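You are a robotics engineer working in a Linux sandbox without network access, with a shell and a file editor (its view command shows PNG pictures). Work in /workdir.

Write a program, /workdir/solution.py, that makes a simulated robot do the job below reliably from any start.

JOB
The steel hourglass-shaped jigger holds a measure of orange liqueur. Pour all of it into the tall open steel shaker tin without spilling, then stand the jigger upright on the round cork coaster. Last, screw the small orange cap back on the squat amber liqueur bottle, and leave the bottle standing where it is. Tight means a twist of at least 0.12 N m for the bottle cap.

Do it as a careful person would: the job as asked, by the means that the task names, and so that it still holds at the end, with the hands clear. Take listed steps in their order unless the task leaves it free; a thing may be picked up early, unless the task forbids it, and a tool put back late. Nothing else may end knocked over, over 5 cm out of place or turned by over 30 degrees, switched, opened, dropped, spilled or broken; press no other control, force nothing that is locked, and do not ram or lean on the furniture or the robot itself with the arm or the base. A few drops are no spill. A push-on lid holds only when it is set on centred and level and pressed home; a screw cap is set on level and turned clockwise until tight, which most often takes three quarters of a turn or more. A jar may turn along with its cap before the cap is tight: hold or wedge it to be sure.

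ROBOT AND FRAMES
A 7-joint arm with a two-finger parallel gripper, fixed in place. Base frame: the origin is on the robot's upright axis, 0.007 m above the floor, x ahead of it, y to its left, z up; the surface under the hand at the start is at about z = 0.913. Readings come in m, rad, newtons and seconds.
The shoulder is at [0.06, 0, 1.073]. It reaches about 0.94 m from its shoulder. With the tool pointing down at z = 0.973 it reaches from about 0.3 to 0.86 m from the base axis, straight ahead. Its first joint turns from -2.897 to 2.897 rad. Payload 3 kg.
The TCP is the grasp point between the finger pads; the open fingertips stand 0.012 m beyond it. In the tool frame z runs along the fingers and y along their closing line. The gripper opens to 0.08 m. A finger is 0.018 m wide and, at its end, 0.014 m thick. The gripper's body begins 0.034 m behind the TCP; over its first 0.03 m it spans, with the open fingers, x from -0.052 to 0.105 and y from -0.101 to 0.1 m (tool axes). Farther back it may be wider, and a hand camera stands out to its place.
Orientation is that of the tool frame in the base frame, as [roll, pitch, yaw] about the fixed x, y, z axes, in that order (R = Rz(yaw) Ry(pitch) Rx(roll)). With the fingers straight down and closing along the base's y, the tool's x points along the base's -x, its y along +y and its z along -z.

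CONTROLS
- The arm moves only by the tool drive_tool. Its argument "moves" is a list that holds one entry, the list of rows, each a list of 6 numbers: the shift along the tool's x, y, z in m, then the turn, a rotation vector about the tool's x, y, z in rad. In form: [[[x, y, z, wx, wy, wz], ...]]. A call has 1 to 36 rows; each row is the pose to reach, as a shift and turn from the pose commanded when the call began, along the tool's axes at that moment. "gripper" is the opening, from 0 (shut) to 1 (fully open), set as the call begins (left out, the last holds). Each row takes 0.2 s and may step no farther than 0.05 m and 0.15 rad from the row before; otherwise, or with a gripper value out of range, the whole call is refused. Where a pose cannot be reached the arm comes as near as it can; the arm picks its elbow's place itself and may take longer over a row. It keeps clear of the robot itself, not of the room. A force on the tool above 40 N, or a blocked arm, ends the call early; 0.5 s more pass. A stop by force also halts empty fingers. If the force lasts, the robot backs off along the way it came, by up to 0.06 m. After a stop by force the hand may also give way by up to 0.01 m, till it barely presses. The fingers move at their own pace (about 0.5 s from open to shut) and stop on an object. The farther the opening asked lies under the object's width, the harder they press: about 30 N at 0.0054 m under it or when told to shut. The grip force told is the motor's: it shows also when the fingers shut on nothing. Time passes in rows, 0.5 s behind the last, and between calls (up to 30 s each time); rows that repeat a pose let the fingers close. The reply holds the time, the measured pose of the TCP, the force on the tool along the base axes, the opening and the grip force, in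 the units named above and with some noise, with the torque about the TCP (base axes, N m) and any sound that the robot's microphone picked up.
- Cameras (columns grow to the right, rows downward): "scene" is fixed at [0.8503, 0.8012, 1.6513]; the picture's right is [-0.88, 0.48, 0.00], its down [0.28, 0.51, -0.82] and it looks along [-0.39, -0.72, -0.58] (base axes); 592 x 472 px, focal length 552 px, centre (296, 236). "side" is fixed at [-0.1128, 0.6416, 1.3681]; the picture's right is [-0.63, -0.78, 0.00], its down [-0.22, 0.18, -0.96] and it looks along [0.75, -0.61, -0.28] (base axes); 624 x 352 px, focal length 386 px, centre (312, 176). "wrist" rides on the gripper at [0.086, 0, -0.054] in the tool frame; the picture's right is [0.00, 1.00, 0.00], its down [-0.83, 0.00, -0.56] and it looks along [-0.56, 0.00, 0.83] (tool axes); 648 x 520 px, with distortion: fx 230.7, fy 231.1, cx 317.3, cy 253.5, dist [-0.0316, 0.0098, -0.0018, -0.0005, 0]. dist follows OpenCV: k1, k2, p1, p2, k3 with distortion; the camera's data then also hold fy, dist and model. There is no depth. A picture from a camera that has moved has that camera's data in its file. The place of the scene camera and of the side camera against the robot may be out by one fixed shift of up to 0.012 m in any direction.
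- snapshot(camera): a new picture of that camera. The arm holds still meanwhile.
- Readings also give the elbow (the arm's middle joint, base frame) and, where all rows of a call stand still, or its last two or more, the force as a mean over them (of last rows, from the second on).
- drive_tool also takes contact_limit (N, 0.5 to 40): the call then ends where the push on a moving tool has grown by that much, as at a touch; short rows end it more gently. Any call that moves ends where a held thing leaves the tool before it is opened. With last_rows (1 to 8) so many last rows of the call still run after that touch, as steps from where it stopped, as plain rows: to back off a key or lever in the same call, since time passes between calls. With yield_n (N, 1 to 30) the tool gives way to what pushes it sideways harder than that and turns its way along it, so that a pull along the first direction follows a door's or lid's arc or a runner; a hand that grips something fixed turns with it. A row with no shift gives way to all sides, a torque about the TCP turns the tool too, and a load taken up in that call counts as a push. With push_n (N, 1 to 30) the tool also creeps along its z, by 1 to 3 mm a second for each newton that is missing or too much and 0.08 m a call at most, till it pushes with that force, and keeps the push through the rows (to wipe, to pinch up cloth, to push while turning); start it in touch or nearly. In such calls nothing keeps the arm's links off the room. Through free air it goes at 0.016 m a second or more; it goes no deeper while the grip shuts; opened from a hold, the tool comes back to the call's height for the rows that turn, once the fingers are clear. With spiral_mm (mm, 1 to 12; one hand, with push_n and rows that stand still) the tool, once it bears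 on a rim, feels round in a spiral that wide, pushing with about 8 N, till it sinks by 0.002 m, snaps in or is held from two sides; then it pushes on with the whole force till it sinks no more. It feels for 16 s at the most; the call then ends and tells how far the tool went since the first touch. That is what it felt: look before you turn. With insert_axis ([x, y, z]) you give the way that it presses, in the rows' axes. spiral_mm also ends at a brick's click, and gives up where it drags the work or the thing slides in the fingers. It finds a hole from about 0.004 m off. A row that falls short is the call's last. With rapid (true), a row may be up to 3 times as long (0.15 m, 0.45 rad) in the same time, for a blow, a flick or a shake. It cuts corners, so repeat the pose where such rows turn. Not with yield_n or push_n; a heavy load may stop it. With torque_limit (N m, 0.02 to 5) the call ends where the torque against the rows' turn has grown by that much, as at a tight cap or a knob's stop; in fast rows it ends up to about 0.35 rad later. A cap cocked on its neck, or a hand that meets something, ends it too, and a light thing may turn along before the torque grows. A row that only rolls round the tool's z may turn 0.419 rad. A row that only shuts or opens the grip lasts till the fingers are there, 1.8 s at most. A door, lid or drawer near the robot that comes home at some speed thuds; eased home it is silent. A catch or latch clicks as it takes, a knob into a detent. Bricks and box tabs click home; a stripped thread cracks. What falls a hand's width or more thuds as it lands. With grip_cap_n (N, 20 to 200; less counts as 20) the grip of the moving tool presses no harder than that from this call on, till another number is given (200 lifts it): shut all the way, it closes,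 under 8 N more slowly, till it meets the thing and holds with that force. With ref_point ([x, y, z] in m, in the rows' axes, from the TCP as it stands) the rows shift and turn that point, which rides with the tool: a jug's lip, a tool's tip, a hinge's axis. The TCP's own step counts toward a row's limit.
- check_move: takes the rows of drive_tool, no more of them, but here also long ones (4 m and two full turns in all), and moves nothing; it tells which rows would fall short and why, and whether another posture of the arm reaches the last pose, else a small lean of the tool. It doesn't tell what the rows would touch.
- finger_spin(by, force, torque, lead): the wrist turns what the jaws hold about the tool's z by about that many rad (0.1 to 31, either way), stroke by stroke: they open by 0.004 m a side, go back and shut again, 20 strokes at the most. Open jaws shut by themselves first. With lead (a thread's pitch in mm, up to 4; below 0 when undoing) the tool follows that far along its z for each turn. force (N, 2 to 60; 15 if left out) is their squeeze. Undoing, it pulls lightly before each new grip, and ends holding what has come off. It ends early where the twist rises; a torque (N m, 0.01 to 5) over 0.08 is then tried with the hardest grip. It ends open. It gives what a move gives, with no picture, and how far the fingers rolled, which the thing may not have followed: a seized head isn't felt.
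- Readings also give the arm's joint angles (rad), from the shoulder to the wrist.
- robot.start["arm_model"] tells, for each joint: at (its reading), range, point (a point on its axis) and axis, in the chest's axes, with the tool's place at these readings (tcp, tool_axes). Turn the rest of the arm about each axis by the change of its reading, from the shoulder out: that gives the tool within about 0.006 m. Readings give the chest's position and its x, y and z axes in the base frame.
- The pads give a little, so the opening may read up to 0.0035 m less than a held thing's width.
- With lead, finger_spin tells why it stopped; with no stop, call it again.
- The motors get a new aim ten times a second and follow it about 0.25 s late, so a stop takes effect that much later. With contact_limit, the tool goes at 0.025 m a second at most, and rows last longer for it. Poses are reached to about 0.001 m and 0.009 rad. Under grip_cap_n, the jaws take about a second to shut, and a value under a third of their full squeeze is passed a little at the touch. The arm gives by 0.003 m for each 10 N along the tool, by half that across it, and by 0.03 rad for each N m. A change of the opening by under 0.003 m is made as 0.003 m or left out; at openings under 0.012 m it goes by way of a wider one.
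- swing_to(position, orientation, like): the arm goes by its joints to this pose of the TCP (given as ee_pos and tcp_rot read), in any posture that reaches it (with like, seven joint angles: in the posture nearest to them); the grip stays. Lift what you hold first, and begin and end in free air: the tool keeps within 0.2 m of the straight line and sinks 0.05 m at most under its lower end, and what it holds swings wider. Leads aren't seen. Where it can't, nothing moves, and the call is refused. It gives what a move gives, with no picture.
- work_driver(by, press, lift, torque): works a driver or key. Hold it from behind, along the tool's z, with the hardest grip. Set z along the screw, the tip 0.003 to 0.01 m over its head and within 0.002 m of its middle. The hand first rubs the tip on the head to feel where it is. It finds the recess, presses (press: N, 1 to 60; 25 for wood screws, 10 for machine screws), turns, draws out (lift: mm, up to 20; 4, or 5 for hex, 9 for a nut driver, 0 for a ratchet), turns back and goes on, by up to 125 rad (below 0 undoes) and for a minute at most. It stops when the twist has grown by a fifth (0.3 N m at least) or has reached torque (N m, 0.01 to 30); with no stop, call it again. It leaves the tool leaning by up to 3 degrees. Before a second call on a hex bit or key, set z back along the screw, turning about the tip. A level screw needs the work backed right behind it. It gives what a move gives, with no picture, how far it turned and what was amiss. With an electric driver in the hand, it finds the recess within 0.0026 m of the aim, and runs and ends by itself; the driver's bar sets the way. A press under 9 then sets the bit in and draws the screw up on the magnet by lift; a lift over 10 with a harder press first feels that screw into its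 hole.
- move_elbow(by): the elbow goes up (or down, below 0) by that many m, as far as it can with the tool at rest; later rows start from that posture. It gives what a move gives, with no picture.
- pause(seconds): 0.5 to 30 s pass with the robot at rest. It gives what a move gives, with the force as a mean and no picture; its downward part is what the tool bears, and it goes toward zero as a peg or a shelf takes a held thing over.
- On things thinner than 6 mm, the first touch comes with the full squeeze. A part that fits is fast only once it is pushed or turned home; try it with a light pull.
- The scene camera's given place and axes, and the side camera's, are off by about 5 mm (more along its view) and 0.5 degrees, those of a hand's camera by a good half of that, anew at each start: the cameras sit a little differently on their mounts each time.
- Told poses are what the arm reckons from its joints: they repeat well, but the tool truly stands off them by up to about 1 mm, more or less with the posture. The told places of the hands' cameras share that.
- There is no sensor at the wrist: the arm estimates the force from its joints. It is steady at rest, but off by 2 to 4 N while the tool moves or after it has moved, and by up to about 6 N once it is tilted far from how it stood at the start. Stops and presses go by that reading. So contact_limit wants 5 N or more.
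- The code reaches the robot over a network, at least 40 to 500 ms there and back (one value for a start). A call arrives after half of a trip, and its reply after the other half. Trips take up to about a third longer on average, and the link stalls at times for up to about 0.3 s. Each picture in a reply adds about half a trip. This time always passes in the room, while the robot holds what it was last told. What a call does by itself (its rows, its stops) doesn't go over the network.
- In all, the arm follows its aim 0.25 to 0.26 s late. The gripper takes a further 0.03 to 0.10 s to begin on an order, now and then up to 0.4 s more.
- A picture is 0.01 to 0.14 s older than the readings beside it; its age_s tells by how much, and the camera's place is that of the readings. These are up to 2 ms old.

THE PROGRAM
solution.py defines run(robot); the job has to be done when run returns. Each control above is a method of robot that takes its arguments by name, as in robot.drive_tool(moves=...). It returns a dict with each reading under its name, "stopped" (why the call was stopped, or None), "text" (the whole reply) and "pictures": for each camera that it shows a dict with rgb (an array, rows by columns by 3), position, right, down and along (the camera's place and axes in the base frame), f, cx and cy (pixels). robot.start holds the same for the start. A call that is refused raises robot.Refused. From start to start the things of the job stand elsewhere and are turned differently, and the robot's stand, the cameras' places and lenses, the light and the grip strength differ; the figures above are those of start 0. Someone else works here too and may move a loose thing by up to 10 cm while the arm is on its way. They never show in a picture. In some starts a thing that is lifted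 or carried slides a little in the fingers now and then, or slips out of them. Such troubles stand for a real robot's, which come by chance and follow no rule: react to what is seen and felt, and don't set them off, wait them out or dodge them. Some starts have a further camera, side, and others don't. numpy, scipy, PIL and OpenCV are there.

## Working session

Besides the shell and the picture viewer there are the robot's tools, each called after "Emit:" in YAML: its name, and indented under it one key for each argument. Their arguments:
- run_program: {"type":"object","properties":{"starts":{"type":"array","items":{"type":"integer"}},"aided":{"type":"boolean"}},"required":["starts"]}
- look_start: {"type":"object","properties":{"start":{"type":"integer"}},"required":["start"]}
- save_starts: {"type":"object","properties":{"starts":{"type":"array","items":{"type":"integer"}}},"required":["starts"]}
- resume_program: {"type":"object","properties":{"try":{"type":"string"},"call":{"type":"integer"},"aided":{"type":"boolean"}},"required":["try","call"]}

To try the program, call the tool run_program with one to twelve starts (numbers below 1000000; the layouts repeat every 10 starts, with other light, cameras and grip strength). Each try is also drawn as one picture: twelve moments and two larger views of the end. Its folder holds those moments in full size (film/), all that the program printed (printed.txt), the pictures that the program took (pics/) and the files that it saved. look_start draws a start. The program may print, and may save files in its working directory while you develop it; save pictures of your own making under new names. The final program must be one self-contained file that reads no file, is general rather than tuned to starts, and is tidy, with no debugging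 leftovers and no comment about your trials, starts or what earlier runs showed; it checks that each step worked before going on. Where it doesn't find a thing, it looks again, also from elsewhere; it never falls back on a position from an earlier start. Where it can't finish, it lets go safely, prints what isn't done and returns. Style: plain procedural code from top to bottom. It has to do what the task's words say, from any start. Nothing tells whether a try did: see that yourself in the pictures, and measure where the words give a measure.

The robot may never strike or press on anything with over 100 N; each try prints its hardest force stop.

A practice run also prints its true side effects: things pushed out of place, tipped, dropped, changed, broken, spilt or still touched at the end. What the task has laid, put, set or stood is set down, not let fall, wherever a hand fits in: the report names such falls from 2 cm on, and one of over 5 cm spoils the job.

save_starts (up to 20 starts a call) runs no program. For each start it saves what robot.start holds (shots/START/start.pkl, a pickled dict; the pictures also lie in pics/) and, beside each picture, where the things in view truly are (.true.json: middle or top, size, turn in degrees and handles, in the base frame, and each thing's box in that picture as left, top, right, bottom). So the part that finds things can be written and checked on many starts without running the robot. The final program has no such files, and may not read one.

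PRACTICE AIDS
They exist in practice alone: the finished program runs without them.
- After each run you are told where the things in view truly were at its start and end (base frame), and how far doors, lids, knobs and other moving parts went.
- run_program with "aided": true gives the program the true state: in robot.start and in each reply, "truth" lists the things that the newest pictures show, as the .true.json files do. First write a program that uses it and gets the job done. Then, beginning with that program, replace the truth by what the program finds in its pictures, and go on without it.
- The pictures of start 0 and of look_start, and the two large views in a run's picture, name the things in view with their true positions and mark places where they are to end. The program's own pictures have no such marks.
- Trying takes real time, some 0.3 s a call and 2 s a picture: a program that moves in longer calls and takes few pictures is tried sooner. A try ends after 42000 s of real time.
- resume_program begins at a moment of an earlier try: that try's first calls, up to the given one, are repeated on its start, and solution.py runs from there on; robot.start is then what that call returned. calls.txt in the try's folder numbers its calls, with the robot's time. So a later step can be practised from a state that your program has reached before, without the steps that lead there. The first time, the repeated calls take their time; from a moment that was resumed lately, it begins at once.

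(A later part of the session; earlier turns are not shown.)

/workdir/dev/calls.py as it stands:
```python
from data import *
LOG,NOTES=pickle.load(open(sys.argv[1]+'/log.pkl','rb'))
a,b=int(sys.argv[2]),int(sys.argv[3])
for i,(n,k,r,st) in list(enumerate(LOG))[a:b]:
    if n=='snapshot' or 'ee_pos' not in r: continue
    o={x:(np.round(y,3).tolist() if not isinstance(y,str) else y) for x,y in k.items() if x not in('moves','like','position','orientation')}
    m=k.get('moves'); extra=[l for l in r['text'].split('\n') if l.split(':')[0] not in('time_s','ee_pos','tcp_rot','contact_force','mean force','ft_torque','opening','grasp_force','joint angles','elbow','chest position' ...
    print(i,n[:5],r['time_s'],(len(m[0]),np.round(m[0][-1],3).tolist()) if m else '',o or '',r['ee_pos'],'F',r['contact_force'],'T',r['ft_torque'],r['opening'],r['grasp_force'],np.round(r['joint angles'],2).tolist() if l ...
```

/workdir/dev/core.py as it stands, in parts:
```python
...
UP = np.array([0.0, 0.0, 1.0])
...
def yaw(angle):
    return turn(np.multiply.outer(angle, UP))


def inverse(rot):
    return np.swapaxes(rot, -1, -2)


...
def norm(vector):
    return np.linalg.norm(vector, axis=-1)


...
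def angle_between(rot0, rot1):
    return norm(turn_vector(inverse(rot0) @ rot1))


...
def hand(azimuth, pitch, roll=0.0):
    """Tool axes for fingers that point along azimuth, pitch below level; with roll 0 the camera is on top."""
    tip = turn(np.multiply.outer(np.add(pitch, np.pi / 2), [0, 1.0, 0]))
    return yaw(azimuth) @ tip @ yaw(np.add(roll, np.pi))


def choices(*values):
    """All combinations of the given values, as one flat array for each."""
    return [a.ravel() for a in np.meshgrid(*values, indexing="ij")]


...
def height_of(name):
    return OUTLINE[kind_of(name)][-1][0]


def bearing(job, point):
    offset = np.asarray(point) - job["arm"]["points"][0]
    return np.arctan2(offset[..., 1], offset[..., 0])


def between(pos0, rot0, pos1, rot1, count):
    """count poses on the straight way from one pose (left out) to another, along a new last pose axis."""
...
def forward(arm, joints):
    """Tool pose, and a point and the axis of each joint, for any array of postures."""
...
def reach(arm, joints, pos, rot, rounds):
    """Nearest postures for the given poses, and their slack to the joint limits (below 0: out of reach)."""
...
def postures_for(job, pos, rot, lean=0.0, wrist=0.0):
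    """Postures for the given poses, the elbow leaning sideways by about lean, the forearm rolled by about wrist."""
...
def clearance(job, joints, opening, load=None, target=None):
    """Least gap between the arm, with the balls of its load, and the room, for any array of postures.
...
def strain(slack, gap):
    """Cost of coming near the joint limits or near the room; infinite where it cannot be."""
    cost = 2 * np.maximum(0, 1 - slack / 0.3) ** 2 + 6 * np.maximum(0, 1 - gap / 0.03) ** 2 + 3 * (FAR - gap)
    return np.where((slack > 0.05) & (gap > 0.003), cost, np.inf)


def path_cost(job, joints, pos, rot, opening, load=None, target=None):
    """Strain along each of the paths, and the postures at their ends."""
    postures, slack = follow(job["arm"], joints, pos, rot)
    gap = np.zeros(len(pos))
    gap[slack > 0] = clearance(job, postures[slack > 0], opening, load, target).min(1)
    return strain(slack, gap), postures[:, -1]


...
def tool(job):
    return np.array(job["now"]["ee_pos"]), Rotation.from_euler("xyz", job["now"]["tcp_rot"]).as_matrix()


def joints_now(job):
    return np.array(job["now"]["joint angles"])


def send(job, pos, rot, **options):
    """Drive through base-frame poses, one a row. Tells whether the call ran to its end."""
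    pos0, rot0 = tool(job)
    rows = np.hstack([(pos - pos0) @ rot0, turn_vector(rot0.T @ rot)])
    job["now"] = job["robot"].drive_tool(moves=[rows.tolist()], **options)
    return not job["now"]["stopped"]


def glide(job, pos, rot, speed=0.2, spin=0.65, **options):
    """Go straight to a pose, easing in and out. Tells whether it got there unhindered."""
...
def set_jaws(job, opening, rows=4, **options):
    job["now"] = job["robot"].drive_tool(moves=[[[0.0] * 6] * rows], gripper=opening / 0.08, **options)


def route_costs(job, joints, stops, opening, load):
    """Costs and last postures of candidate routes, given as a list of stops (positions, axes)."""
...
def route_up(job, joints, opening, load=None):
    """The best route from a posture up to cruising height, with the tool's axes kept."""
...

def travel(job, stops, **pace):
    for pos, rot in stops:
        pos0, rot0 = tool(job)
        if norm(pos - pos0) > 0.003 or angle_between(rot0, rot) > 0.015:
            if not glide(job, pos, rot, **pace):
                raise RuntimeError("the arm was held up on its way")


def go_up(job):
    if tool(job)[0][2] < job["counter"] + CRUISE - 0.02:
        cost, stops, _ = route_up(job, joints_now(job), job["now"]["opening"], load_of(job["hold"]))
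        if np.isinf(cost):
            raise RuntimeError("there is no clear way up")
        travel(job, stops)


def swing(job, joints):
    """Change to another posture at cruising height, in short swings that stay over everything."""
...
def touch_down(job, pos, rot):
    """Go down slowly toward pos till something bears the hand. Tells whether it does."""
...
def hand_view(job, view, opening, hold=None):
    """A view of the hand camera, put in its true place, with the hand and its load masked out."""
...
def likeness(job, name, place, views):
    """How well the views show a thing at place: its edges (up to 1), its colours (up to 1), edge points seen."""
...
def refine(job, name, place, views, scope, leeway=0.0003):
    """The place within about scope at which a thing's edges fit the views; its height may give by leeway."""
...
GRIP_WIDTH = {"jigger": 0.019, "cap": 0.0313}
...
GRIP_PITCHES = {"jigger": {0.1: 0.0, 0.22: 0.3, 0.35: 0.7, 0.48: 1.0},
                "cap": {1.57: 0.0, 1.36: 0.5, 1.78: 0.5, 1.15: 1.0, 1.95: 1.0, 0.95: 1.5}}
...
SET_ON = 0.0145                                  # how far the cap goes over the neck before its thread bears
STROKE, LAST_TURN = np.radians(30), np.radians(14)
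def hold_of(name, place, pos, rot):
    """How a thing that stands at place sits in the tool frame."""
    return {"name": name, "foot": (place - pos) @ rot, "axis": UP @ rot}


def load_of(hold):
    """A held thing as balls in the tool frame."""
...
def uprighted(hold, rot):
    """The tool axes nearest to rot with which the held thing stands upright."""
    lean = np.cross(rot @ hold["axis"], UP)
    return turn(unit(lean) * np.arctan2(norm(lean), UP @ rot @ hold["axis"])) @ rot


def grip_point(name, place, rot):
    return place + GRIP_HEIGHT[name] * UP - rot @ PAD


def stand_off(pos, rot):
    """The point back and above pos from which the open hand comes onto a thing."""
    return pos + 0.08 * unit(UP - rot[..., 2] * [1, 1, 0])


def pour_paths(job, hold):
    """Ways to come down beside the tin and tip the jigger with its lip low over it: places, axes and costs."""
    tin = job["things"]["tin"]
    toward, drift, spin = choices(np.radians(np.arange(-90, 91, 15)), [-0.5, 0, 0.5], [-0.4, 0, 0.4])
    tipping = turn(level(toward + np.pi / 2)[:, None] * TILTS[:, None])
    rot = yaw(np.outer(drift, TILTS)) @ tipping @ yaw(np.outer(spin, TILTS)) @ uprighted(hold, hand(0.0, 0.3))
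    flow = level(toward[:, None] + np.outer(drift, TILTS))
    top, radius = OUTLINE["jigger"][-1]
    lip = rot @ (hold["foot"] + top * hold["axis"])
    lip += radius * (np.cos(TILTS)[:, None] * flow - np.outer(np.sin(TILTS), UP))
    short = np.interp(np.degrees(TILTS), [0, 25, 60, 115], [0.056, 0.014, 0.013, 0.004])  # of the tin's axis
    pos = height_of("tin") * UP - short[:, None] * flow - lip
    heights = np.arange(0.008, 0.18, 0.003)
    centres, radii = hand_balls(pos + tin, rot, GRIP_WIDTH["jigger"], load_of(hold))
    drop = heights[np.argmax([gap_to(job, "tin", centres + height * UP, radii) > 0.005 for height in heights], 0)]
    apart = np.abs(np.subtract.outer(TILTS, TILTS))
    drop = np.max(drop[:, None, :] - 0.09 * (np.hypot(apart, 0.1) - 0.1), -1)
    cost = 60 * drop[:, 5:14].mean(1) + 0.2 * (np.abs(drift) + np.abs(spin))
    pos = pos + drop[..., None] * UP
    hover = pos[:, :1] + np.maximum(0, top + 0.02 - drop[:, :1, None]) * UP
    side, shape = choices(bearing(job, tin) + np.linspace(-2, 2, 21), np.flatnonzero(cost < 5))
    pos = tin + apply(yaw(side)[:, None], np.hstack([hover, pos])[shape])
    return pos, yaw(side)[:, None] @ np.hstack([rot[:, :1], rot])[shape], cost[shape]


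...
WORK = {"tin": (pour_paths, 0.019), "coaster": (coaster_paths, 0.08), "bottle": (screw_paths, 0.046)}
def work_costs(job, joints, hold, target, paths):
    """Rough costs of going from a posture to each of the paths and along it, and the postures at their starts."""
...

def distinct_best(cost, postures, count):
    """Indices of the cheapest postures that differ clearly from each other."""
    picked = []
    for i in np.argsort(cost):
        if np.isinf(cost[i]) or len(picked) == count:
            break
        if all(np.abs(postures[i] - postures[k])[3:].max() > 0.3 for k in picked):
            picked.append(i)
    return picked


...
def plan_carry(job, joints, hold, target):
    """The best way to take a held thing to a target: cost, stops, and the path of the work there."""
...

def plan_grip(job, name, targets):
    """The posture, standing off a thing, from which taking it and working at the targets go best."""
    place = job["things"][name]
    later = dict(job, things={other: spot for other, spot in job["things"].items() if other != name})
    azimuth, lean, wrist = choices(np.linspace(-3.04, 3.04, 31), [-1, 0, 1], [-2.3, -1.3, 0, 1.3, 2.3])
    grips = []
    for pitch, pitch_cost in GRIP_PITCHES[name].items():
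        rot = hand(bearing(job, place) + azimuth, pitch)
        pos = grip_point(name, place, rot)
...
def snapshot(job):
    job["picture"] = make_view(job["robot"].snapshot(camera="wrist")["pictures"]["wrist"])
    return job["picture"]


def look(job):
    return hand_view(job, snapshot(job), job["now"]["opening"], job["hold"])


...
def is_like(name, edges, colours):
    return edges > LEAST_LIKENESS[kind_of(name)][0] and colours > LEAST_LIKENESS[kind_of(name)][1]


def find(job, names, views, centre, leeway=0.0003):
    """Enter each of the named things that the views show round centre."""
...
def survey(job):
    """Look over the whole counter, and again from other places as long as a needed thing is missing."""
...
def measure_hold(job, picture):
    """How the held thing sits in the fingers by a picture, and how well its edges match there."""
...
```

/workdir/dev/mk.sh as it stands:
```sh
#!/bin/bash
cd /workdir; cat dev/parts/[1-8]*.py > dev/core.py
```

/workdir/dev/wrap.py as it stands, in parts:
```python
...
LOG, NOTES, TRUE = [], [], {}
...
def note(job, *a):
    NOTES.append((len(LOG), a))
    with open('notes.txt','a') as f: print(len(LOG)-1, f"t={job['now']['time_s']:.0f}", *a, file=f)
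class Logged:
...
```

```bash
cd /workdir && python - <<'E'
p='dev/parts/60_plan.py'; s=open(p).read()
a=s.index('def plan_grip')
s=s[:a]+'''def plan_work(job, hold, target):
    """Cost and posture, at cruising height, from which the work at a target goes best."""
    pos, rot, own_cost = WORK[target][0](job, hold)
    path, lean, wrist = choices(np.arange(len(pos)), [-1, 0, 1], [-2.3, -1.3, 0, 1.3, 2.3])
    first = postures_for(job, pos[path, 0], rot[path, 0], lean, wrist)[0]
    cost = own_cost[path] + path_cost(job, first, pos[path], rot[path], WORK[target][1], load_of(hold), target)[0]
    for i in distinct_best(cost + low_elbow(job, first), first, 6):
        up_cost, _, high = route_up(job, first[i], GRIP_WIDTH[hold["name"]], load_of(hold))
        if np.isfinite(up_cost):
            return cost[i] + up_cost, high
    return np.inf, None


def plan_grip(job, name, target):
    """The posture, standing off a thing, from which taking it and working with it at the target go best."""
    place = job["things"][name]
    later = dict(job, things={other: spot for other, spot in job["things"].items() if other != name})
    azimuth, lean, wrist = choices(np.linspace(-3.04, 3.04, 31), [-1, 0, 1], [-2.3, -1.3, 0, 1.3, 2.3])
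    grips = []
    for pitch, pitch_cost in GRIP_PITCHES[name].items():
        rot = hand(bearing(job, place) + azimuth, pitch)
        pos = grip_point(name, place, rot)
        hold = hold_of(name, place, pos[0], rot[0])
        gripping, slack = postures_for(job, pos, rot, lean, wrist)
        cost, ready = path_cost(later, gripping, *between(pos, rot, stand_off(pos, rot), rot, 5), 0.08)
        cost = np.maximum(cost, strain(slack, clearance(later, gripping, 0.08))) + low_elbow(job, gripping)
        cost += pitch_cost + plan_work(later, hold, "coaster" if target == "tin" else target)[0]
        paths = pour_paths(later, hold) if target == "tin" else None
        for i in distinct_best(cost, gripping, 8):
            lifted = reach(job["arm"], gripping[i], pos[i] + 0.03 * UP, rot[i], 5)[0]
            rough = work_costs(later, lifted, hold, target, paths)[0].min() if paths else 0
            grips.append((cost[i] + rough, cost[i], ready[i], lifted, hold))
    plans = []
    for rough, cost, ready, lifted, hold in sorted(grips, key=lambda grip: grip[0]):
        if np.isinf(rough) or len(plans) == 3:
            break
        cost += route_up(job, ready, 0.08)[0]
        if target == "tin" and np.isfinite(cost):
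            cost += plan_carry(later, lifted, hold, target)[0]
        note(job, "grip", name, rough, cost, hold["axis"], ready)
        if np.isfinite(cost):
            plans.append((cost, ready))
    if not plans:
        raise RuntimeError(f"there is no clear way to take the {name}")
    return min(plans, key=lambda plan: plan[0])[1]
'''
s=s.replace('''def distinct_best(''','''def low_elbow(job, joints):
    return 2 * np.maximum(0, job["counter"] + 0.4 - forward(job["arm"], joints)[2][..., 3, 2])


def distinct_best(''')
s=s.replace("np.flatnonzero(cost < 5)","np.flatnonzero(cost < 6.5)")
open(p,'w').write(s)
E
cat >> dev/parts/70_look.py <<'E'


def check_hold(job):
    """Feel and see that the held thing is still in the fingers, and enter how it sits there now."""
    name = job["hold"]["name"]
    hold, match = measure_hold(job, snapshot(job))
    note(job, "hold", name, hold["foot"], hold["axis"], match, job["now"]["opening"])
    if abs(job["now"]["opening"] - GRIP_WIDTH[name]) > 0.006:
        raise RuntimeError(f"the {name} is not in the fingers")
    if match > 0.25:
        job["hold"] = hold
    return hand_view(job, job["picture"], job["now"]["opening"], job["hold"])


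def watch(job, name):
    """A new view, in which the load and, unless it is hidden, the named thing are seen to be in their places."""
    view = check_hold(job) if job["hold"] else look(job)
    if likeness(job, name, job["things"][name], [view])[2] > 30:
        place = refine(job, name, job["things"][name], [view], 0.008)
        edges, colours, seen = likeness(job, name, place, [view])
        note(job, "watch", name, place, edges, colours, seen)
        if not is_like(name, 1.6 * edges, 1.6 * colours):
            job["last seen"] = job["things"].pop(name)
            raise RuntimeError(f"the {name} is not where it was")
    return view


def search_with_load(job, name):
    """Look for a thing that has been moved, from here and then from above, with the load kept upright."""
    views = [look(job)]
    go_up(job)
    pos, rot = tool(job)
    for angle in (0, 0.5, -0.5, 1.0, -1.0):
        stops = [(pos[None], yaw(angle) @ rot)]
        if np.isfinite(route_costs(job, joints_now(job), stops, job["now"]["opening"], load_of(job["hold"]))[0][0]):
            travel(job, [(pos, yaw(angle) @ rot)])
            views.append(look(job))
        if angle < 0:
            find(job, [name], views, job["last seen"])
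            if name in job["things"]:
                return
    raise RuntimeError(f"the {name} is not found")
E
python - <<'E'
p='/workdir/dev/parts/30_move.py'; s=open(p).read()
s=s.replace('''def travel(job, stops, **pace):
''','''def travel(job, stops):
    """Glide from stop to stop, more gently with something in the hand."""
    pace = {"speed": 0.13, "spin": 0.5} if job["hold"] else {}
''')
open(p,'w').write(s)
E
cat > dev/parts/80_job.py <<'E'


# ---------------------------------------------------------------- handling

TIGHT = 0.12    # twist of a tight cap, N m
PRESS = 16      # N down on the cap, so that the bottle holds on the counter against that twist
THREAD = 0.004  # the cap sinks by this much in a turn


def regripped(pos, rot, old, new):
    """The tool poses that put a thing, held as new, where the given poses put it when held as old."""
    slide = inverse(uprighted(old, hand(0.0, 0.8))) @ uprighted(new, hand(0.0, 0.8))
    return pos + rot @ (old["foot"] - slide @ new["foot"]), rot @ slide


def take(job, name, target):
    """Pick a thing up from the counter in a grip that suits the work at the target."""
    ready = plan_grip(job, name, target)
    pos, rot = forward(job["arm"], ready)[:2]
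    _, stops, high = route_up(job, ready, 0.08)
    go_up(job)
    swing(job, high)
    stops = stops[-2::-1] + [(pos, rot)]
    if np.isinf(route_costs(job, joints_now(job), [(p[None], r) for p, r in stops], 0.08, None)[0][0]):
        raise RuntimeError(f"there is no clear way down to the {name}")
    watch(job, name)
    for stop in stops:
        travel(job, [stop])
        view = watch(job, name)
    for share in (0.4, 0.0):
        job["things"][name] = refine(job, name, job["things"][name], [view], 0.008)
        pos = grip_point(name, job["things"][name], rot)
        if not glide(job, pos + share * (stand_off(pos, rot) - pos), rot, speed=0.08):
            raise RuntimeError(f"the hand was held up at the {name}")
        view = watch(job, name)
    place = refine(job, name, job["things"][name], [view], 0.004)
    glide(job, grip_point(name, place, rot), rot, gripper=(GRIP_WIDTH[name] + 0.016) / 0.08)
    set_jaws(job, 0, 6, grip_cap_n=60)
    job["hold"], job["taken from"] = hold_of(name, place, *tool(job)), job["things"].pop(name)
    check_hold(job)
    glide(job, tool(job)[0] + 0.03 * UP, rot, speed=0.05)
    check_hold(job)


def carry(job, target):
    """Bring the held thing over the target. Gives the path of the work there and the last views of the target."""
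    if target not in job["things"]:
        search_with_load(job, target)
    for _ in range(10):
        hold = job["hold"]
        cost, stops, _, path = plan_carry(job, joints_now(job), hold, target)
        note(job, "carry", target, cost)
        if np.isinf(cost):
            change_posture(job, target)
            continue
        views = []
        for pos, rot in stops:
            travel(job, [regripped(pos, uprighted(hold, rot), hold, job["hold"])])
            views.append(watch(job, target))
            if norm(job["hold"]["axis"] - hold["axis"]) > 0.08:
                break
        else:
            return regripped(*path, hold, job["hold"]), views[-2:]
    raise RuntimeError(f"there is no clear way to the {target}")


def change_posture(job, target):
    go_up(job)
    if target == "tin":
        job["now"] = job["robot"].move_elbow(by=0.2)
        return
    cost, high = plan_work(job, job["hold"], target)
    if np.isinf(cost):
        raise RuntimeError(f"there is no room for the hand at the {target}")
    swing(job, high)


def shift_of(job, name, views, leeway=0.0003):
    """Enter the place at which the views show a thing, and give how far that is from its former one."""
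    old = job["things"][name]
    job["things"][name] = refine(job, name, old, views, 0.008, leeway)
    note(job, "shift", name, job["things"][name], job["things"][name] - old)
    return job["things"][name] - old


def set_down(job, place):
    """Lower the held thing, upright, until it stands at place. Then let go and draw back."""
    for _ in range(4):
        hold = job["hold"]
        rot = uprighted(hold, tool(job)[1])
        pos = place - rot @ hold["foot"]
        travel(job, [(pos + 0.009 * UP, rot)])
        check_hold(job)
        if norm(job["hold"]["axis"] - hold["axis"]) < 0.04:
            break
    if not touch_down(job, pos - 0.014 * UP, rot):
        raise RuntimeError(f"nothing bears the {hold['name']}")
    note(job, "touched", tool(job)[0] - pos)
    set_jaws(job, GRIP_WIDTH[hold["name"]] + 0.008, 6)
    set_jaws(job, 0.08)
    job["hold"], job["things"][hold["name"]] = None, place
    glide(job, stand_off(pos, rot), rot, speed=0.08)


def pour_liqueur(job):
    if not job["hold"]:
        take(job, "jigger", "tin")
    (pos, rot), views = carry(job, "tin")
    hold = job["hold"]
    pos = pos + shift_of(job, "tin", views)
    travel(job, [(pos[1], rot[1])])
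    pos, rot = regripped(pos + shift_of(job, "tin", views + [watch(job, "tin")]), rot, hold, job["hold"])
    pos = pos + EXTRA * UP
    travel(job, [(pos[1], rot[1])])
    send(job, pos[2:], rot[2:])
    job["now"] = job["robot"].pause(seconds=3)
    check_hold(job)
    tilt = np.arccos(UP @ tool(job)[1] @ job["hold"]["axis"])
    note(job, "tilt", np.degrees(tilt))
    back = np.arange(max(1, np.argmin(angle_between(rot, tool(job)[1]))), 0, -1)
    travel(job, [(pos[back[0]], rot[back[0]])])
    send(job, pos[back], rot[back])
    travel(job, [(pos[0], rot[0])])
    check_hold(job)
    if tilt < np.radians(95):
        raise RuntimeError("the jigger was not tipped far enough to run empty")


def stand_jigger(job):
    if not job["hold"]:
        take(job, "jigger", "coaster")
    shift_of(job, "coaster", carry(job, "coaster")[1])
    set_down(job, job["things"]["coaster"] + height_of("coaster") * UP)
    views = [watch(job, "jigger")]
    shift_of(job, "jigger", views)
    shift_of(job, "coaster", views + [watch(job, "coaster")])


def set_cap_on(job):
    if not job["hold"]:
        take(job, "cap", "bottle")
    views = carry(job, "bottle")[1]
    shift_of(job, "bottle", views, 0.002)
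    for offset in np.array([(0, 0), (0, 0), (1, 0), (-1, 0), (0, 1), (0, -1), (2, 0), (-2, 0)]) * 0.0014:
        for height in (0.02, 0.005):
            rot = uprighted(job["hold"], tool(job)[1])
            pos = job["things"]["bottle"] + height_of("bottle") * UP - rot @ job["hold"]["foot"]
            pos += offset @ [np.cross(rot[:, 1], UP), rot[:, 1]]
            glide(job, pos + height * UP, rot, speed=0.04)
            if height > 0.01:
                shift_of(job, "bottle", views[-1:] + [watch(job, "bottle")], 0.002)
        touch_down(job, pos - (SET_ON + 0.012) * UP, rot)
        note(job, "sunk", tool(job)[0] - pos)
        if pos[2] - tool(job)[0][2] > SET_ON - 0.005:
            check_hold(job)
            return
    raise RuntimeError("the cap does not go onto the neck")


def turn_cap(job, centre, angle, rows):
    """Turn the gripped cap clockwise while pressing it down. Gives the twist that is read at the end."""
    pos, rot = tool(job)
    turns = yaw(-angle * np.arange(1, rows + 1) / rows)
    if not send(job, centre + turns @ (pos - centre), turns @ rot, push_n=PRESS, insert_axis=(-UP @ rot).tolist()):
        raise RuntimeError("the hand was held up in turning the cap")
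    return (job["now"]["ft_torque"] + np.cross(tool(job)[0] - centre, job["now"]["contact_force"]))[2]


def feel_twist(job, centre, count):
    """The twist that the cap takes. It is rocked a little, so that the offset of the readings drops out."""
    return np.mean([-turn_cap(job, centre, -0.04, 3) + turn_cap(job, centre, 0.04, 3) for _ in range(count)]) / 2


def tighten_cap(job):
    pos, rot = tool(job)
    centre = pos + rot @ job["hold"]["foot"]
    job["hold"] = None
    for _ in range(30):
        turn_cap(job, centre, 0, 6)
        turn_cap(job, centre, STROKE, 8)
        twist = feel_twist(job, centre, 2)
        if twist > TIGHT / 2:
            twist = (twist + 2 * feel_twist(job, centre, 4)) / 3
        note(job, "twist", twist, job["now"]["contact_force"], tool(job)[0], job["now"]["opening"])
        if twist > TIGHT:
            turn_cap(job, centre, LAST_TURN, 5)
            twist = feel_twist(job, centre, 6)
            note(job, "last twist", twist)
        set_jaws(job, 0.046)
        if twist > TIGHT:
            break
        centre = centre - THREAD * STROKE / (2 * np.pi) * UP
        glide(job, grip_point("cap", centre, rot) + 0.0006 * PRESS * UP, rot)
        view = look(job)
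        centre = refine(job, "cap", centre, [view], 0.004)
        note(job, "cap", centre, likeness(job, "cap", centre, [view]), tool(job)[0] - grip_point("cap", centre, rot))
        glide(job, grip_point("cap", centre, rot), rot)
        set_jaws(job, 0, 6)
    glide(job, tool(job)[0] + 0.06 * UP, tool(job)[1], speed=0.08)
    look(job)
E
cat > dev/e7.py <<'E'

EXTRA=0.0
def main(job):
    survey(job); note(job,'things',job['things'],job['counter'])
    pour_liqueur(job); stand_jigger(job); set_cap_on(job); tighten_cap(job); go_up(job)
E
python - <<'E'
p='/workdir/dev/wrap.py'; s=open(p).read()
s=s.replace('''print(len(LOG)-1, f"t={job['now']['time_s']:.0f}", *a, file=f)''','''print(len(LOG)-1, f"t={job['now']['time_s']:.0f}", *[fmt(x) for x in a], true_of(a), file=f)
def fmt(x):
    if isinstance(x,(float,np.floating)): return f'{x:.4f}'.rstrip('0') if abs(x)<0.1 else f'{x:.2f}'
    if isinstance(x,(tuple,list)): return '('+' '.join(fmt(y) for y in x)+')'
    return str(x)
def true_of(a):
    if a[0]=='cap' and 'cap' in TRUE: return f"TRUE {TRUE['cap']['centre']} {TRUE['bottle']['yaw']} rel {(TRUE['cap']['yaw']-TRUE['bottle']['yaw'])%360} tilt {TRUE['cap']['tilt']}"
    if len(a)>1 and isinstance(a[1],str) and a[1] in TRUE and a[0] in('watch','shift','hold'): t=TRUE[a[1]]; return f"TRUE {t.get('centre',t.get('top'))} {t.get('tilt')}"
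    return \'\'''')
open(p,'w').write(s)
E
dev/mk.sh; cat dev/core.py dev/wrap.py dev/e7.py > solution.py
```

```text
(no output)
```

Emit:
run_program:
  starts: [19,4]
  aided: true

```text
start 19: the program ran to its end; ended at 192 s after 98 calls; force stops 0; side effects: none; picture: runs/015_start19/film.png
truly, at the start (base frame, m): jigger middle [0.484, 0.145, 0.99], turned -32.0 degrees; shaker tin middle [0.74, 0.225, 1.012], turned -35.0 degrees; coaster top [0.466, 0.319, 0.935], turned 123.0 degrees; orange liqueur bottle middle [0.715, -0.017, 1.038], turned 68.0 degrees
truly, at the end (base frame, m): jigger middle [0.466, 0.317, 0.996], turned 34.0 degrees; shaker tin middle [0.74, 0.225, 1.012], turned -35.0 degrees; coaster top [0.466, 0.319, 0.935], turned 123.0 degrees; orange liqueur bottle middle [0.715, -0.017, 1.038], turned 68.0 degrees; bottle cap middle [0.579, 0.283, 0.958], turned 144.0 degrees; shaker cap middle [0.551, 0.424, 1.015], turned 137.0 degrees; shaker strainer top middle [0.551, 0.424, 0.966], turned 137.0 degrees; coaster middle [0.466, 0.319, 0.932], turned 123.0 degrees; martini glass middle [0.345, 0.453, 1.012], turned 117.0 degrees; bottle pourer middle [0.836, 0.049, 1.302], turned -133.0 degrees; martini glass middle [0.421, 0.54, 1.012], turned -63.0 degrees; mezcal bottle middle [0.836, 0.049, 1.104], turned -133.0 degrees
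n
    pour_liqueur(job); stand_jigger(job); set_cap_on(job); tighten_cap(job); go_up(job)
                                          ~~~~~~~~~~^^^^^
  File "solution.py", line 1177, in set_cap_on
    views = carry(job, "bottle")[1]
            ~~~~~^^^^^^^^^^^^^^^
  File "solution.py", line 1093, in carry
    travel(job, [regripped(pos, uprighted(hold, rot), hold, job["hold"])])
    ~~~~~~^^^^^^^^^^^^^^^^^^^^^^^^^^^^^^^^^^^^^^^^^^^^^^^^^^^^^^^^^^^^^^^^
  File "solution.py", line 335, in travel
    raise RuntimeError("the arm was held up on its way")
RuntimeError: the arm was held up on its way

start 4: the program ran to its end; ended at 218 s after 118 calls; force stops 0; side effects: liqueur/cap is still touched; picture: runs/015_start4/film.png
truly, at the start (base frame, m): jigger middle [0.616, 0.257, 0.982], turned 46.0 degrees; shaker tin middle [0.894, 0.363, 1.004], turned 105.0 degrees; coaster top [0.505, 0.382, 0.927], turned -82.0 degrees; orange liqueur bottle middle [0.849, -0.023, 1.03], turned -91.0 degrees; martini glass middle [0.393, 0.522, 1.003], turned 117.0 degrees
truly, at the end (base frame, m): jigger middle [0.5, 0.373, 0.988], turned 154.0 degrees; shaker tin middle [0.894, 0.363, 1.004], turned 105.0 degrees; coaster top [0.505, 0.382, 0.927], turned -82.0 degrees; orange liqueur bottle middle [0.849, -0.023, 1.03], turned -91.0 degrees; bottle cap middle [0.657, -0.019, 1.415], turned 95.0 degrees; bottle pourer middle [0.889, 0.124, 1.294], turned -133.0 degrees
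Traceback (most recent call last):
  File "solution.py", line 1274, in run
    try: main(job)
         ~~~~^^^^^
  File "solution.py", line 1281, in main
    pour_liqueur(job); stand_jigger(job); set_cap_on(job); tighten_cap(job); go_up(job)
                                          ~~~~~~~~~~^^^^^
  File "solution.py", line 1177, in set_cap_on
    views = carry(job, "bottle")[1]
            ~~~~~^^^^^^^^^^^^^^^
  File "solution.py", line 1099, in carry
    raise RuntimeError(f"there is no clear way to the {target}")
RuntimeError: there is no clear way to the bottle
```

```bash
cd /workdir && for s in 19 4; do grep -v -e find -e things runs/015_start$s/notes.txt | cut -c1-170 | uniq -f2 | head -62; echo; done;  python dev/calls.py runs/015_start19 94 99
```

```text
19 t=25 grip jigger 3.16 5.08 [ 0.9759  0.     -0.2182] [ 0.8867 -0.2466  0.0277  2.655  -1.4     1.4191 -0.7436] 
19 t=25 grip jigger 3.36 5.11 [ 0.9759  0.     -0.2182] [-1.2465 -0.4252  0.9341  2.6487  1.556   1.7434  0.7182] 
19 t=25 grip jigger 3.45 5.21 [ 0.9759  0.     -0.2182] [-1.2085  0.3191  1.0586  2.1631  0.8338  1.6473  0.8052] 
21 t=53 REFUSED swing_to it found no way there; nothing moved 
23 t=57 watch jigger [0.4866 0.1494 0.9279] 0.34 0.98 100.00 TRUE [0.484, 0.145, 0.99] 0
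25 t=59 watch jigger [0.4876 0.1469 0.9279] 0.36 0.98 98.00 TRUE [0.484, 0.145, 0.99] 0
27 t=63 watch jigger [0.4841 0.1459 0.9276] 0.44 0.98 162.00 TRUE [0.484, 0.145, 0.99] 0
29 t=65 watch jigger [0.4847 0.1451 0.9265] 0.56 0.98 161.00 TRUE [0.484, 0.145, 0.99] 0
31 t=68 watch jigger [0.4847 0.1448 0.9264] 0.60 0.98 119.84 TRUE [0.484, 0.145, 0.99] 0
34 t=72 hold jigger [-0.0742 -0.0005  0.0161] [ 0.9829  0.0062 -0.184 ] 0.53 0.0186 TRUE [0.484, 0.145, 0.99] 0
36 t=74 hold jigger [-0.0742 -0.0011  0.016 ] [ 0.9829  0.0119 -0.1835] 0.49 0.0186 TRUE [0.484, 0.144, 1.02] 0
36 t=74 carry tin 3.68 
38 t=80 hold jigger [-0.0757 -0.0016  0.0172] [ 0.9826  0.015  -0.1852] 0.49 0.0186 TRUE [0.485, 0.144, 1.178] 2
38 t=80 watch tin [0.7412 0.2261 0.9274] 0.74 0.98 106.00 TRUE [0.74, 0.225, 1.012] 0
40 t=84 hold jigger [-0.0754 -0.0005  0.017 ] [ 0.9827  0.0061 -0.1854] 0.53 0.0186 TRUE [0.563, 0.265, 1.179] 2
40 t=84 watch tin [0.7386 0.2248 0.9278] 0.81 0.97 48.89 TRUE [0.74, 0.225, 1.012] 0
42 t=88 hold jigger [-0.0743 -0.0007  0.0166] [ 0.9824  0.0075 -0.1866] 0.49 0.0186 TRUE [0.644, 0.387, 1.18] 2
42 t=88 watch tin [0.7406 0.2265 0.9277] 0.75 0.98 70.89 TRUE [0.74, 0.225, 1.012] 0
43 t=88 hold jigger [-0.0743 -0.0008  0.0166] [ 0.9824  0.0076 -0.1866] 0.48 0.0186 TRUE [0.644, 0.387, 1.18] 2
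43 t=88 watch tin [0.7406 0.2268 0.9277] 0.75 0.98 70.80 TRUE [0.74, 0.225, 1.012] 0
45 t=92 hold jigger [-0.0743 -0.0004  0.0166] [ 0.9823  0.0044 -0.187 ] 0.47 0.0186 TRUE [0.673, 0.267, 1.178] 2
45 t=92 shift tin [0.7406 0.2268 0.9277] [-0.0001  0.     -0.0003] TRUE [0.74, 0.225, 1.012] 0
47 t=96 hold jigger [-0.0748 -0.0004  0.0165] [ 0.9829  0.0063 -0.184 ] 0.44 0.0186 TRUE [0.674, 0.267, 1.059] 2
47 t=96 watch tin [0.7412 0.2247 0.9266] 0.85 0.98 56.00 TRUE [0.74, 0.225, 1.012] 0
47 t=96 shift tin [0.7413 0.2246 0.9264] [ 0.0007 -0.0022 -0.0013] TRUE [0.74, 0.225, 1.012] 0
50 t=106 hold jigger [-0.075  -0.0014  0.0163] [ 0.9838  0.0132 -0.179 ] 0.45 0.0184 TRUE [0.741, 0.271, 1.146] 113
50 t=106 tilt 115.59 
53 t=115 hold jigger [-0.0743 -0.0008  0.0168] [ 0.9822  0.008  -0.1876] 0.48 0.0184 TRUE [0.674, 0.264, 1.177] 2
53 t=115 carry coaster 4.72 
54 t=115 hold jigger [-0.0743 -0.0004  0.0167] [ 0.9823  0.0046 -0.1871] 0.48 0.0184 TRUE [0.674, 0.264, 1.177] 2
56 t=120 hold jigger [-0.0747  0.0005  0.0175] [ 0.9794 -0.0026 -0.2018] 0.50 0.0184 TRUE [0.539, 0.247, 1.178] 2
58 t=124 hold jigger [-0.0749  0.0005  0.0098] [ 0.9958 -0.0041 -0.091 ] 0.50 0.0182 TRUE [0.403, 0.229, 1.178] 4
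58 t=124 carry coaster 4.02 
60 t=127 hold jigger [-0.075   0.0001  0.0099] [ 0.9959 -0.0012 -0.0904] 0.51 0.0182 TRUE [0.405, 0.229, 1.178] 2
62 t=129 hold jigger [-0.0753  0.0003  0.0101] [ 0.9957 -0.0014 -0.0921] 0.49 0.0182 TRUE [0.419, 0.229, 1.178] 3
64 t=131 hold jigger [-0.075  -0.0001  0.0103] [ 0.9954  0.0019 -0.0954] 0.49 0.0182 TRUE [0.434, 0.228, 1.178] 2
66 t=135 hold jigger [-0.0748 -0.0001  0.0098] [ 0.9958  0.0025 -0.092 ] 0.50 0.0182 TRUE [0.433, 0.229, 1.038] 2
68 t=138 hold jigger [-0.0749 -0.002   0.0114] [ 0.9945  0.0168 -0.1032] 0.44 0.0182 TRUE [0.464, 0.319, 1.037] 2
68 t=138 shift coaster [0.4649 0.319  0.928 ] [ 0.0009  0.     -0.    ] TRUE [0.466, 0.319, 0.932] 0
70 t=141 hold jigger [-0.0751 -0.      0.0113] [ 0.9948  0.0016 -0.1016] 0.47 0.0182 TRUE [0.464, 0.318, 1.008] 2
71 t=141 STOPPED stopped in row 11: the force on the tool changed by as much as was asked; the commanded pose now lies on the row's line, as far along as the tool got 
72 t=144 STOPPED stopped in row 4: the force on the tool changed by as much as was asked; the commanded pose now lies on the row's line, as far along as the tool got 
72 t=146 touched [ 0.0002  0.0001 -0.0015] 
76 t=153 watch jigger [0.4658 0.3177 0.9336] 0.41 0.90 162.00 TRUE [0.466, 0.317, 0.996] 0
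76 t=153 shift jigger [0.4658 0.3177 0.9336] [ 0.0009 -0.0013 -0.0004] TRUE [0.466, 0.317, 0.996] 0
77 t=153 watch coaster [0.4642 0.319  0.9281] 0.69 0.97 57.00 TRUE [0.466, 0.319, 0.932] 0
77 t=153 shift coaster [0.4642 0.3189 0.9282] [-0.0007 -0.      0.0002] TRUE [0.466, 0.319, 0.932] 0
77 t=153 grip cap 0.73 1.28 [ 0.0008  0.     -1.    ] [0.5043 0.3936 0.0002 1.6467 0.0005 1.102  0.7092] 
77 t=153 grip cap 0.76 1.31 [ 0.0008  0.     -1.    ] [-0.0916  0.4951  0.7182  1.6358 -0.3499  1.1443  0.9189] 
77 t=153 grip cap 0.76 1.31 [ 0.0008  0.     -1.    ] [ 1.1001  0.4949 -0.7177  1.6359  0.3508  1.1445  0.4996] 
84 t=168 watch cap [0.6429 0.3202 0.9279] 0.68 0.98 115.00 TRUE [0.642, 0.32, 0.941] 0
86 t=171 watch cap [0.6429 0.3203 0.9278] 0.69 0.98 114.00 TRUE [0.642, 0.32, 0.941] 0
88 t=175 watch cap [0.6432 0.3203 0.9273] 0.78 0.98 113.00 TRUE [0.642, 0.32, 0.941] 0
90 t=178 watch cap [0.6443 0.32   0.9263] 0.75 0.98 112.00 TRUE [0.642, 0.32, 0.941] 0
92 t=180 watch cap [0.645  0.3198 0.9267] 0.78 0.98 113.00 TRUE [0.642, 0.32, 0.941] 0
95 t=184 hold cap [0.0002 0.0002 0.018 ] [-0.023   0.0038 -0.9997] 0.79 0.0313 TRUE [0.642, 0.32, 0.941] 0
97 t=187 hold cap [-0.0001  0.0001  0.0181] [-0.0202  0.0081 -0.9998] 0.81 0.0313 TRUE [0.643, 0.32, 0.971] 1
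97 t=187 carry bottle 1.65 
98 t=187 STOPPED stopped in row 15: the held thing left the tool; the commanded pose is now the measured one 

19 t=23 grip jigger 3.88 5.83 [ 0.9759  0.     -0.2182] [ 1.7377 -0.2508 -1.1392  2.5117 -2.3277  0.9091 -0.7024] 
19 t=23 grip jigger 3.91 5.92 [ 0.995   0.     -0.0998] [ 0.7246 -0.0066 -0.0156  2.4573 -2.0721  1.0721 -0.5963] 
19 t=23 grip jigger 3.91 5.85 [ 0.9759  0.     -0.2182] [ 1.9792 -0.1453 -1.2797  2.4464 -2.0333  1.0454 -0.7393] 
23 t=49 watch jigger [0.6169 0.2559 0.9206] 0.34 0.98 117.00 TRUE [0.616, 0.257, 0.982] 0
25 t=50 watch jigger [0.6152 0.2547 0.9206] 0.41 0.98 126.00 TRUE [0.616, 0.257, 0.982] 0
27 t=54 watch jigger [0.616  0.2577 0.9202] 0.40 0.96 163.00 TRUE [0.616, 0.257, 0.982] 0
29 t=56 watch jigger [0.6162 0.2576 0.9194] 0.47 0.98 159.00 TRUE [0.616, 0.257, 0.982] 0
31 t=58 watch jigger [0.6164 0.2571 0.919 ] 0.54 0.98 118.00 TRUE [0.616, 0.257, 0.982] 0
34 t=61 hold jigger [-0.0745  0.0003  0.0179] [ 0.9775 -0.0012 -0.2108] 0.48 0.0186 TRUE [0.616, 0.256, 0.982] 0
36 t=64 hold jigger [-0.0733  0.0005  0.0278] [ 0.9587  0.001  -0.2845] 0.36 0.0184 TRUE [0.615, 0.256, 1.012] 1
36 t=64 carry tin 4.09 
38 t=69 hold jigger [-0.0756  0.0004  0.0162] [ 0.9861 -0.0034 -0.1664] 0.43 0.0184 TRUE [0.615, 0.256, 1.172] 4
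38 t=69 watch tin [0.8969 0.3649 0.9211] 0.87 0.98 94.38 TRUE [0.894, 0.363, 1.004] 0
38 t=69 carry tin 3.83 
40 t=72 hold jigger [-0.0746 -0.0002  0.0156] [ 0.9827  0.0043 -0.185 ] 0.53 0.0184 TRUE [0.617, 0.256, 1.171] 3
40 t=72 watch tin [0.8974 0.3648 0.9211] 0.88 0.98 82.53 TRUE [0.894, 0.363, 1.004] 0
42 t=76 hold jigger [-0.0747  0.0001  0.0157] [ 0.9826 -0.0005 -0.1856] 0.39 0.0184 TRUE [0.689, 0.379, 1.17] 2
42 t=76 watch tin [0.8921 0.3648 0.9213] 0.85 0.95 31.81 TRUE [0.894, 0.363, 1.004] 0
44 t=79 hold jigger [-0.0744  0.0015  0.0165] [ 0.9812 -0.0133 -0.1925] 0.51 0.0184 TRUE [0.761, 0.502, 1.17] 1
44 t=79 watch tin [0.8951 0.3646 0.9209] 0.74 0.98 84.14 TRUE [0.894, 0.363, 1.004] 0
46 t=81 hold jigger [-0.0744  0.0017  0.0166] [ 0.9811 -0.0149 -0.1929] 0.50 0.0184 TRUE [0.761, 0.503, 1.17] 2
46 t=81 watch tin [0.8951 0.3644 0.9209] 0.74 0.98 86.00 TRUE [0.894, 0.363, 1.004] 0
48 t=84 hold jigger [-0.0743  0.0011  0.0158] [ 0.9821 -0.0092 -0.1879] 0.47 0.0184 TRUE [0.82, 0.383, 1.171] 2
48 t=84 shift tin [0.8951 0.3644 0.9209] [-0.0017  0.0011 -0.0005] TRUE [0.894, 0.363, 1.004] 0
50 t=87 hold jigger [-0.0751  0.002   0.0164] [ 0.9819 -0.0156 -0.1886] 0.41 0.0184 TRUE [0.819, 0.382, 1.051] 1
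50 t=87 watch tin [0.8954 0.3642 0.9196] 0.84 0.98 54.44 TRUE [0.894, 0.363, 1.004] 0
50 t=87 shift tin [0.8954 0.3642 0.9195] [ 0.0004 -0.0002 -0.0014] TRUE [0.894, 0.363, 1.004] 0
53 t=97 hold jigger [-0.0757  0.0021  0.0107] [ 0.9948 -0.0172 -0.1008] 0.41 0.0181 TRUE [0.881, 0.408, 1.138] 117
53 t=97 tilt 117.15 
56 t=105 hold jigger [-0.0746  0.0018  0.0105] [ 0.9954 -0.0131 -0.0946] 0.53 0.0181 TRUE [0.818, 0.384, 1.17] 5
56 t=105 carry coaster inf 
59 t=113 REFUSED swing_to it found no way there; nothing moved 
64 t=128 carry coaster 2.31 
65 t=128 hold jigger [-0.0752  0.0014  0.0063] [ 0.9995 -0.0129 -0.0275] 0.51 0.0181 TRUE [0.517, 0.39, 1.408] 3
67 t=132 hold jigger [-0.0755  0.002   0.0075] [ 0.9993 -0.0144 -0.0333] 0.50 0.0181 TRUE [0.451, 0.325, 1.408] 2
69 t=135 hold jigger [-0.0756  0.0016  0.008 ] [ 0.9993 -0.0118 -0.0366] 0.49 0.0181 TRUE [0.384, 0.26, 1.408] 2
71 t=140 hold jigger [-0.0761  0.0015  0.0102] [ 0.9988 -0.01   -0.0483] 0.50 0.0181 TRUE [0.385, 0.257, 1.101] 1
71 t=140 watch coaster [0.5045 0.3789 0.9216] 0.69 0.98 49.99 TRUE [0.505, 0.382, 0.924] 0
73 t=144 hold jigger [-0.0759  0.0016  0.0101] [ 0.9987 -0.0116 -0.0491] 0.49 0.0181 TRUE [0.505, 0.377, 1.033] 1
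73 t=144 shift coaster [0.5045 0.3789 0.9216] [-0.0005 -0.0019  0.0002] TRUE [0.505, 0.382, 0.924] 0
75 t=147 hold jigger [-0.0764 -0.0003  0.0102] [ 0.9989  0.0044 -0.0472] 0.56 0.0181 TRUE [0.504, 0.376, 1.001] 1
76 t=147 STOPPED stopped in row 11: the force on the tool changed by as much as was asked; the commanded pose now lies on the row's line, as far along as the tool got 
77 t=150 STOPPED stopped in row 5: the force on the tool changed by as much as was asked; the commanded pose now lies on the row's line, as far along as the tool got 
77 t=152 touched [-0.     -0.0006 -0.0037] 
81 t=158 watch jigger [0.5008 0.3713 0.9272] 0.51 0.84 162.00 TRUE [0.5, 0.373, 0.988] 0
81 t=158 shift jigger [0.5008 0.3713 0.9272] [-0.0037 -0.0076 -0.0004] TRUE [0.5, 0.373, 0.988] 0
82 t=158 watch coaster [0.5058 0.3796 0.9216] 0.67 0.97 57.00 TRUE [0.505, 0.382, 0.924] 0
82 t=158 shift coaster [0.5058 0.3796 0.9215] [ 0.0013  0.0007 -0.0001] TRUE [0.505, 0.382, 0.924] 0
82 t=158 grip cap 1.90 2.40 [-0.3702 -0.     -0.929 ] [ 0.4211  0.4634  0.0782  1.6597  0.3303  0.7725 -0.9886] 
82 t=158 grip cap 1.91 2.41 [-0.3702 -0.     -0.929 ] [ 0.792   0.4918 -0.3624  1.6407  0.5928  0.8412 -1.1321] 
82 t=158 grip cap 1.94 2.46 [-0.3702 -0.     -0.929 ] [ 0.3114  0.5673  0.1764  1.4707  0.3112  0.9979 -1.3718] 
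87 t=170 watch cap [0.6934 0.3942 0.9207] 0.78 0.98 114.00 TRUE [0.692, 0.393, 0.932] 0
89 t=174 watch cap [0.693  0.3962 0.9198] 0.74 0.98 113.00 TRUE [0.692, 0.393, 0.932] 0
91 t=175 watch cap [0.6935 0.3971 0.9194] 0.72 0.98 113.00 TRUE [0.692, 0.393, 0.932] 0
93 t=178 watch cap [0.6941 0.3984 0.9198] 0.73 0.98 113.00 TRUE [0.692, 0.393, 0.932] 0
95 t=180 watch cap [0.6932 0.3969 0.9214] 0.68 0.98 113.00 TRUE [0.692, 0.393, 0.932] 0
98 t=183 hold cap [0.0065 0.     0.0162] [-0.3717  0.0013 -0.9284] 0.64 0.0313 TRUE [0.691, 0.393, 0.932] 0
100 t=185 hold cap [0.0057 0.0001 0.0168] [-0.3717 -0.0034 -0.9284] 0.68 0.0313 TRUE [0.692, 0.393, 0.963] 0
100 t=185 carry bottle 1.91 
102 t=192 hold cap [ 0.0054 -0.0007  0.0194] [-0.4886 -0.0001 -0.8725] 0.71 0.0313 TRUE [0.606, 0.34, 1.245] 0
102 t=192 carry bottle 1.37 
104 t=194 hold cap [ 0.0054 -0.0009  0.0195] [-0.4954  0.0093 -0.8686] 0.72 0.0313 TRUE [0.606, 0.341, 1.244] 8

94 drive 183.8 (6, [0.0, 0.0, 0.0, 0.0, 0.0, 0.0]) {'gripper': 0.0, 'grip_cap_n': 60} [0.6445, 0.3203, 0.9455] F [-1.1, 0.4, -2.5] T [0.02, -0.01, 0.13] 0.0313 32.0  
96 drive 186.7 (7, [0.0, 0.0, -0.03, 0.001, -0.004, -0.001])  [0.6446, 0.3199, 0.9751] F [0.5, 1.0, -3.9] T [-0.1, 0.04, 0.06] 0.0313 32.1  
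98 drive 192.0 (21, [0.075, -0.065, -0.284, -0.008, -0.017, 0.0])  [0.573, 0.28, 1.207] F [0.5, 0.5, -2.1] T [0.03, 0.29, 0.06] 0.0 22.5  heard: thud | stopped in row 15: the held thing left the tool; the commanded pose is now the measured one
```

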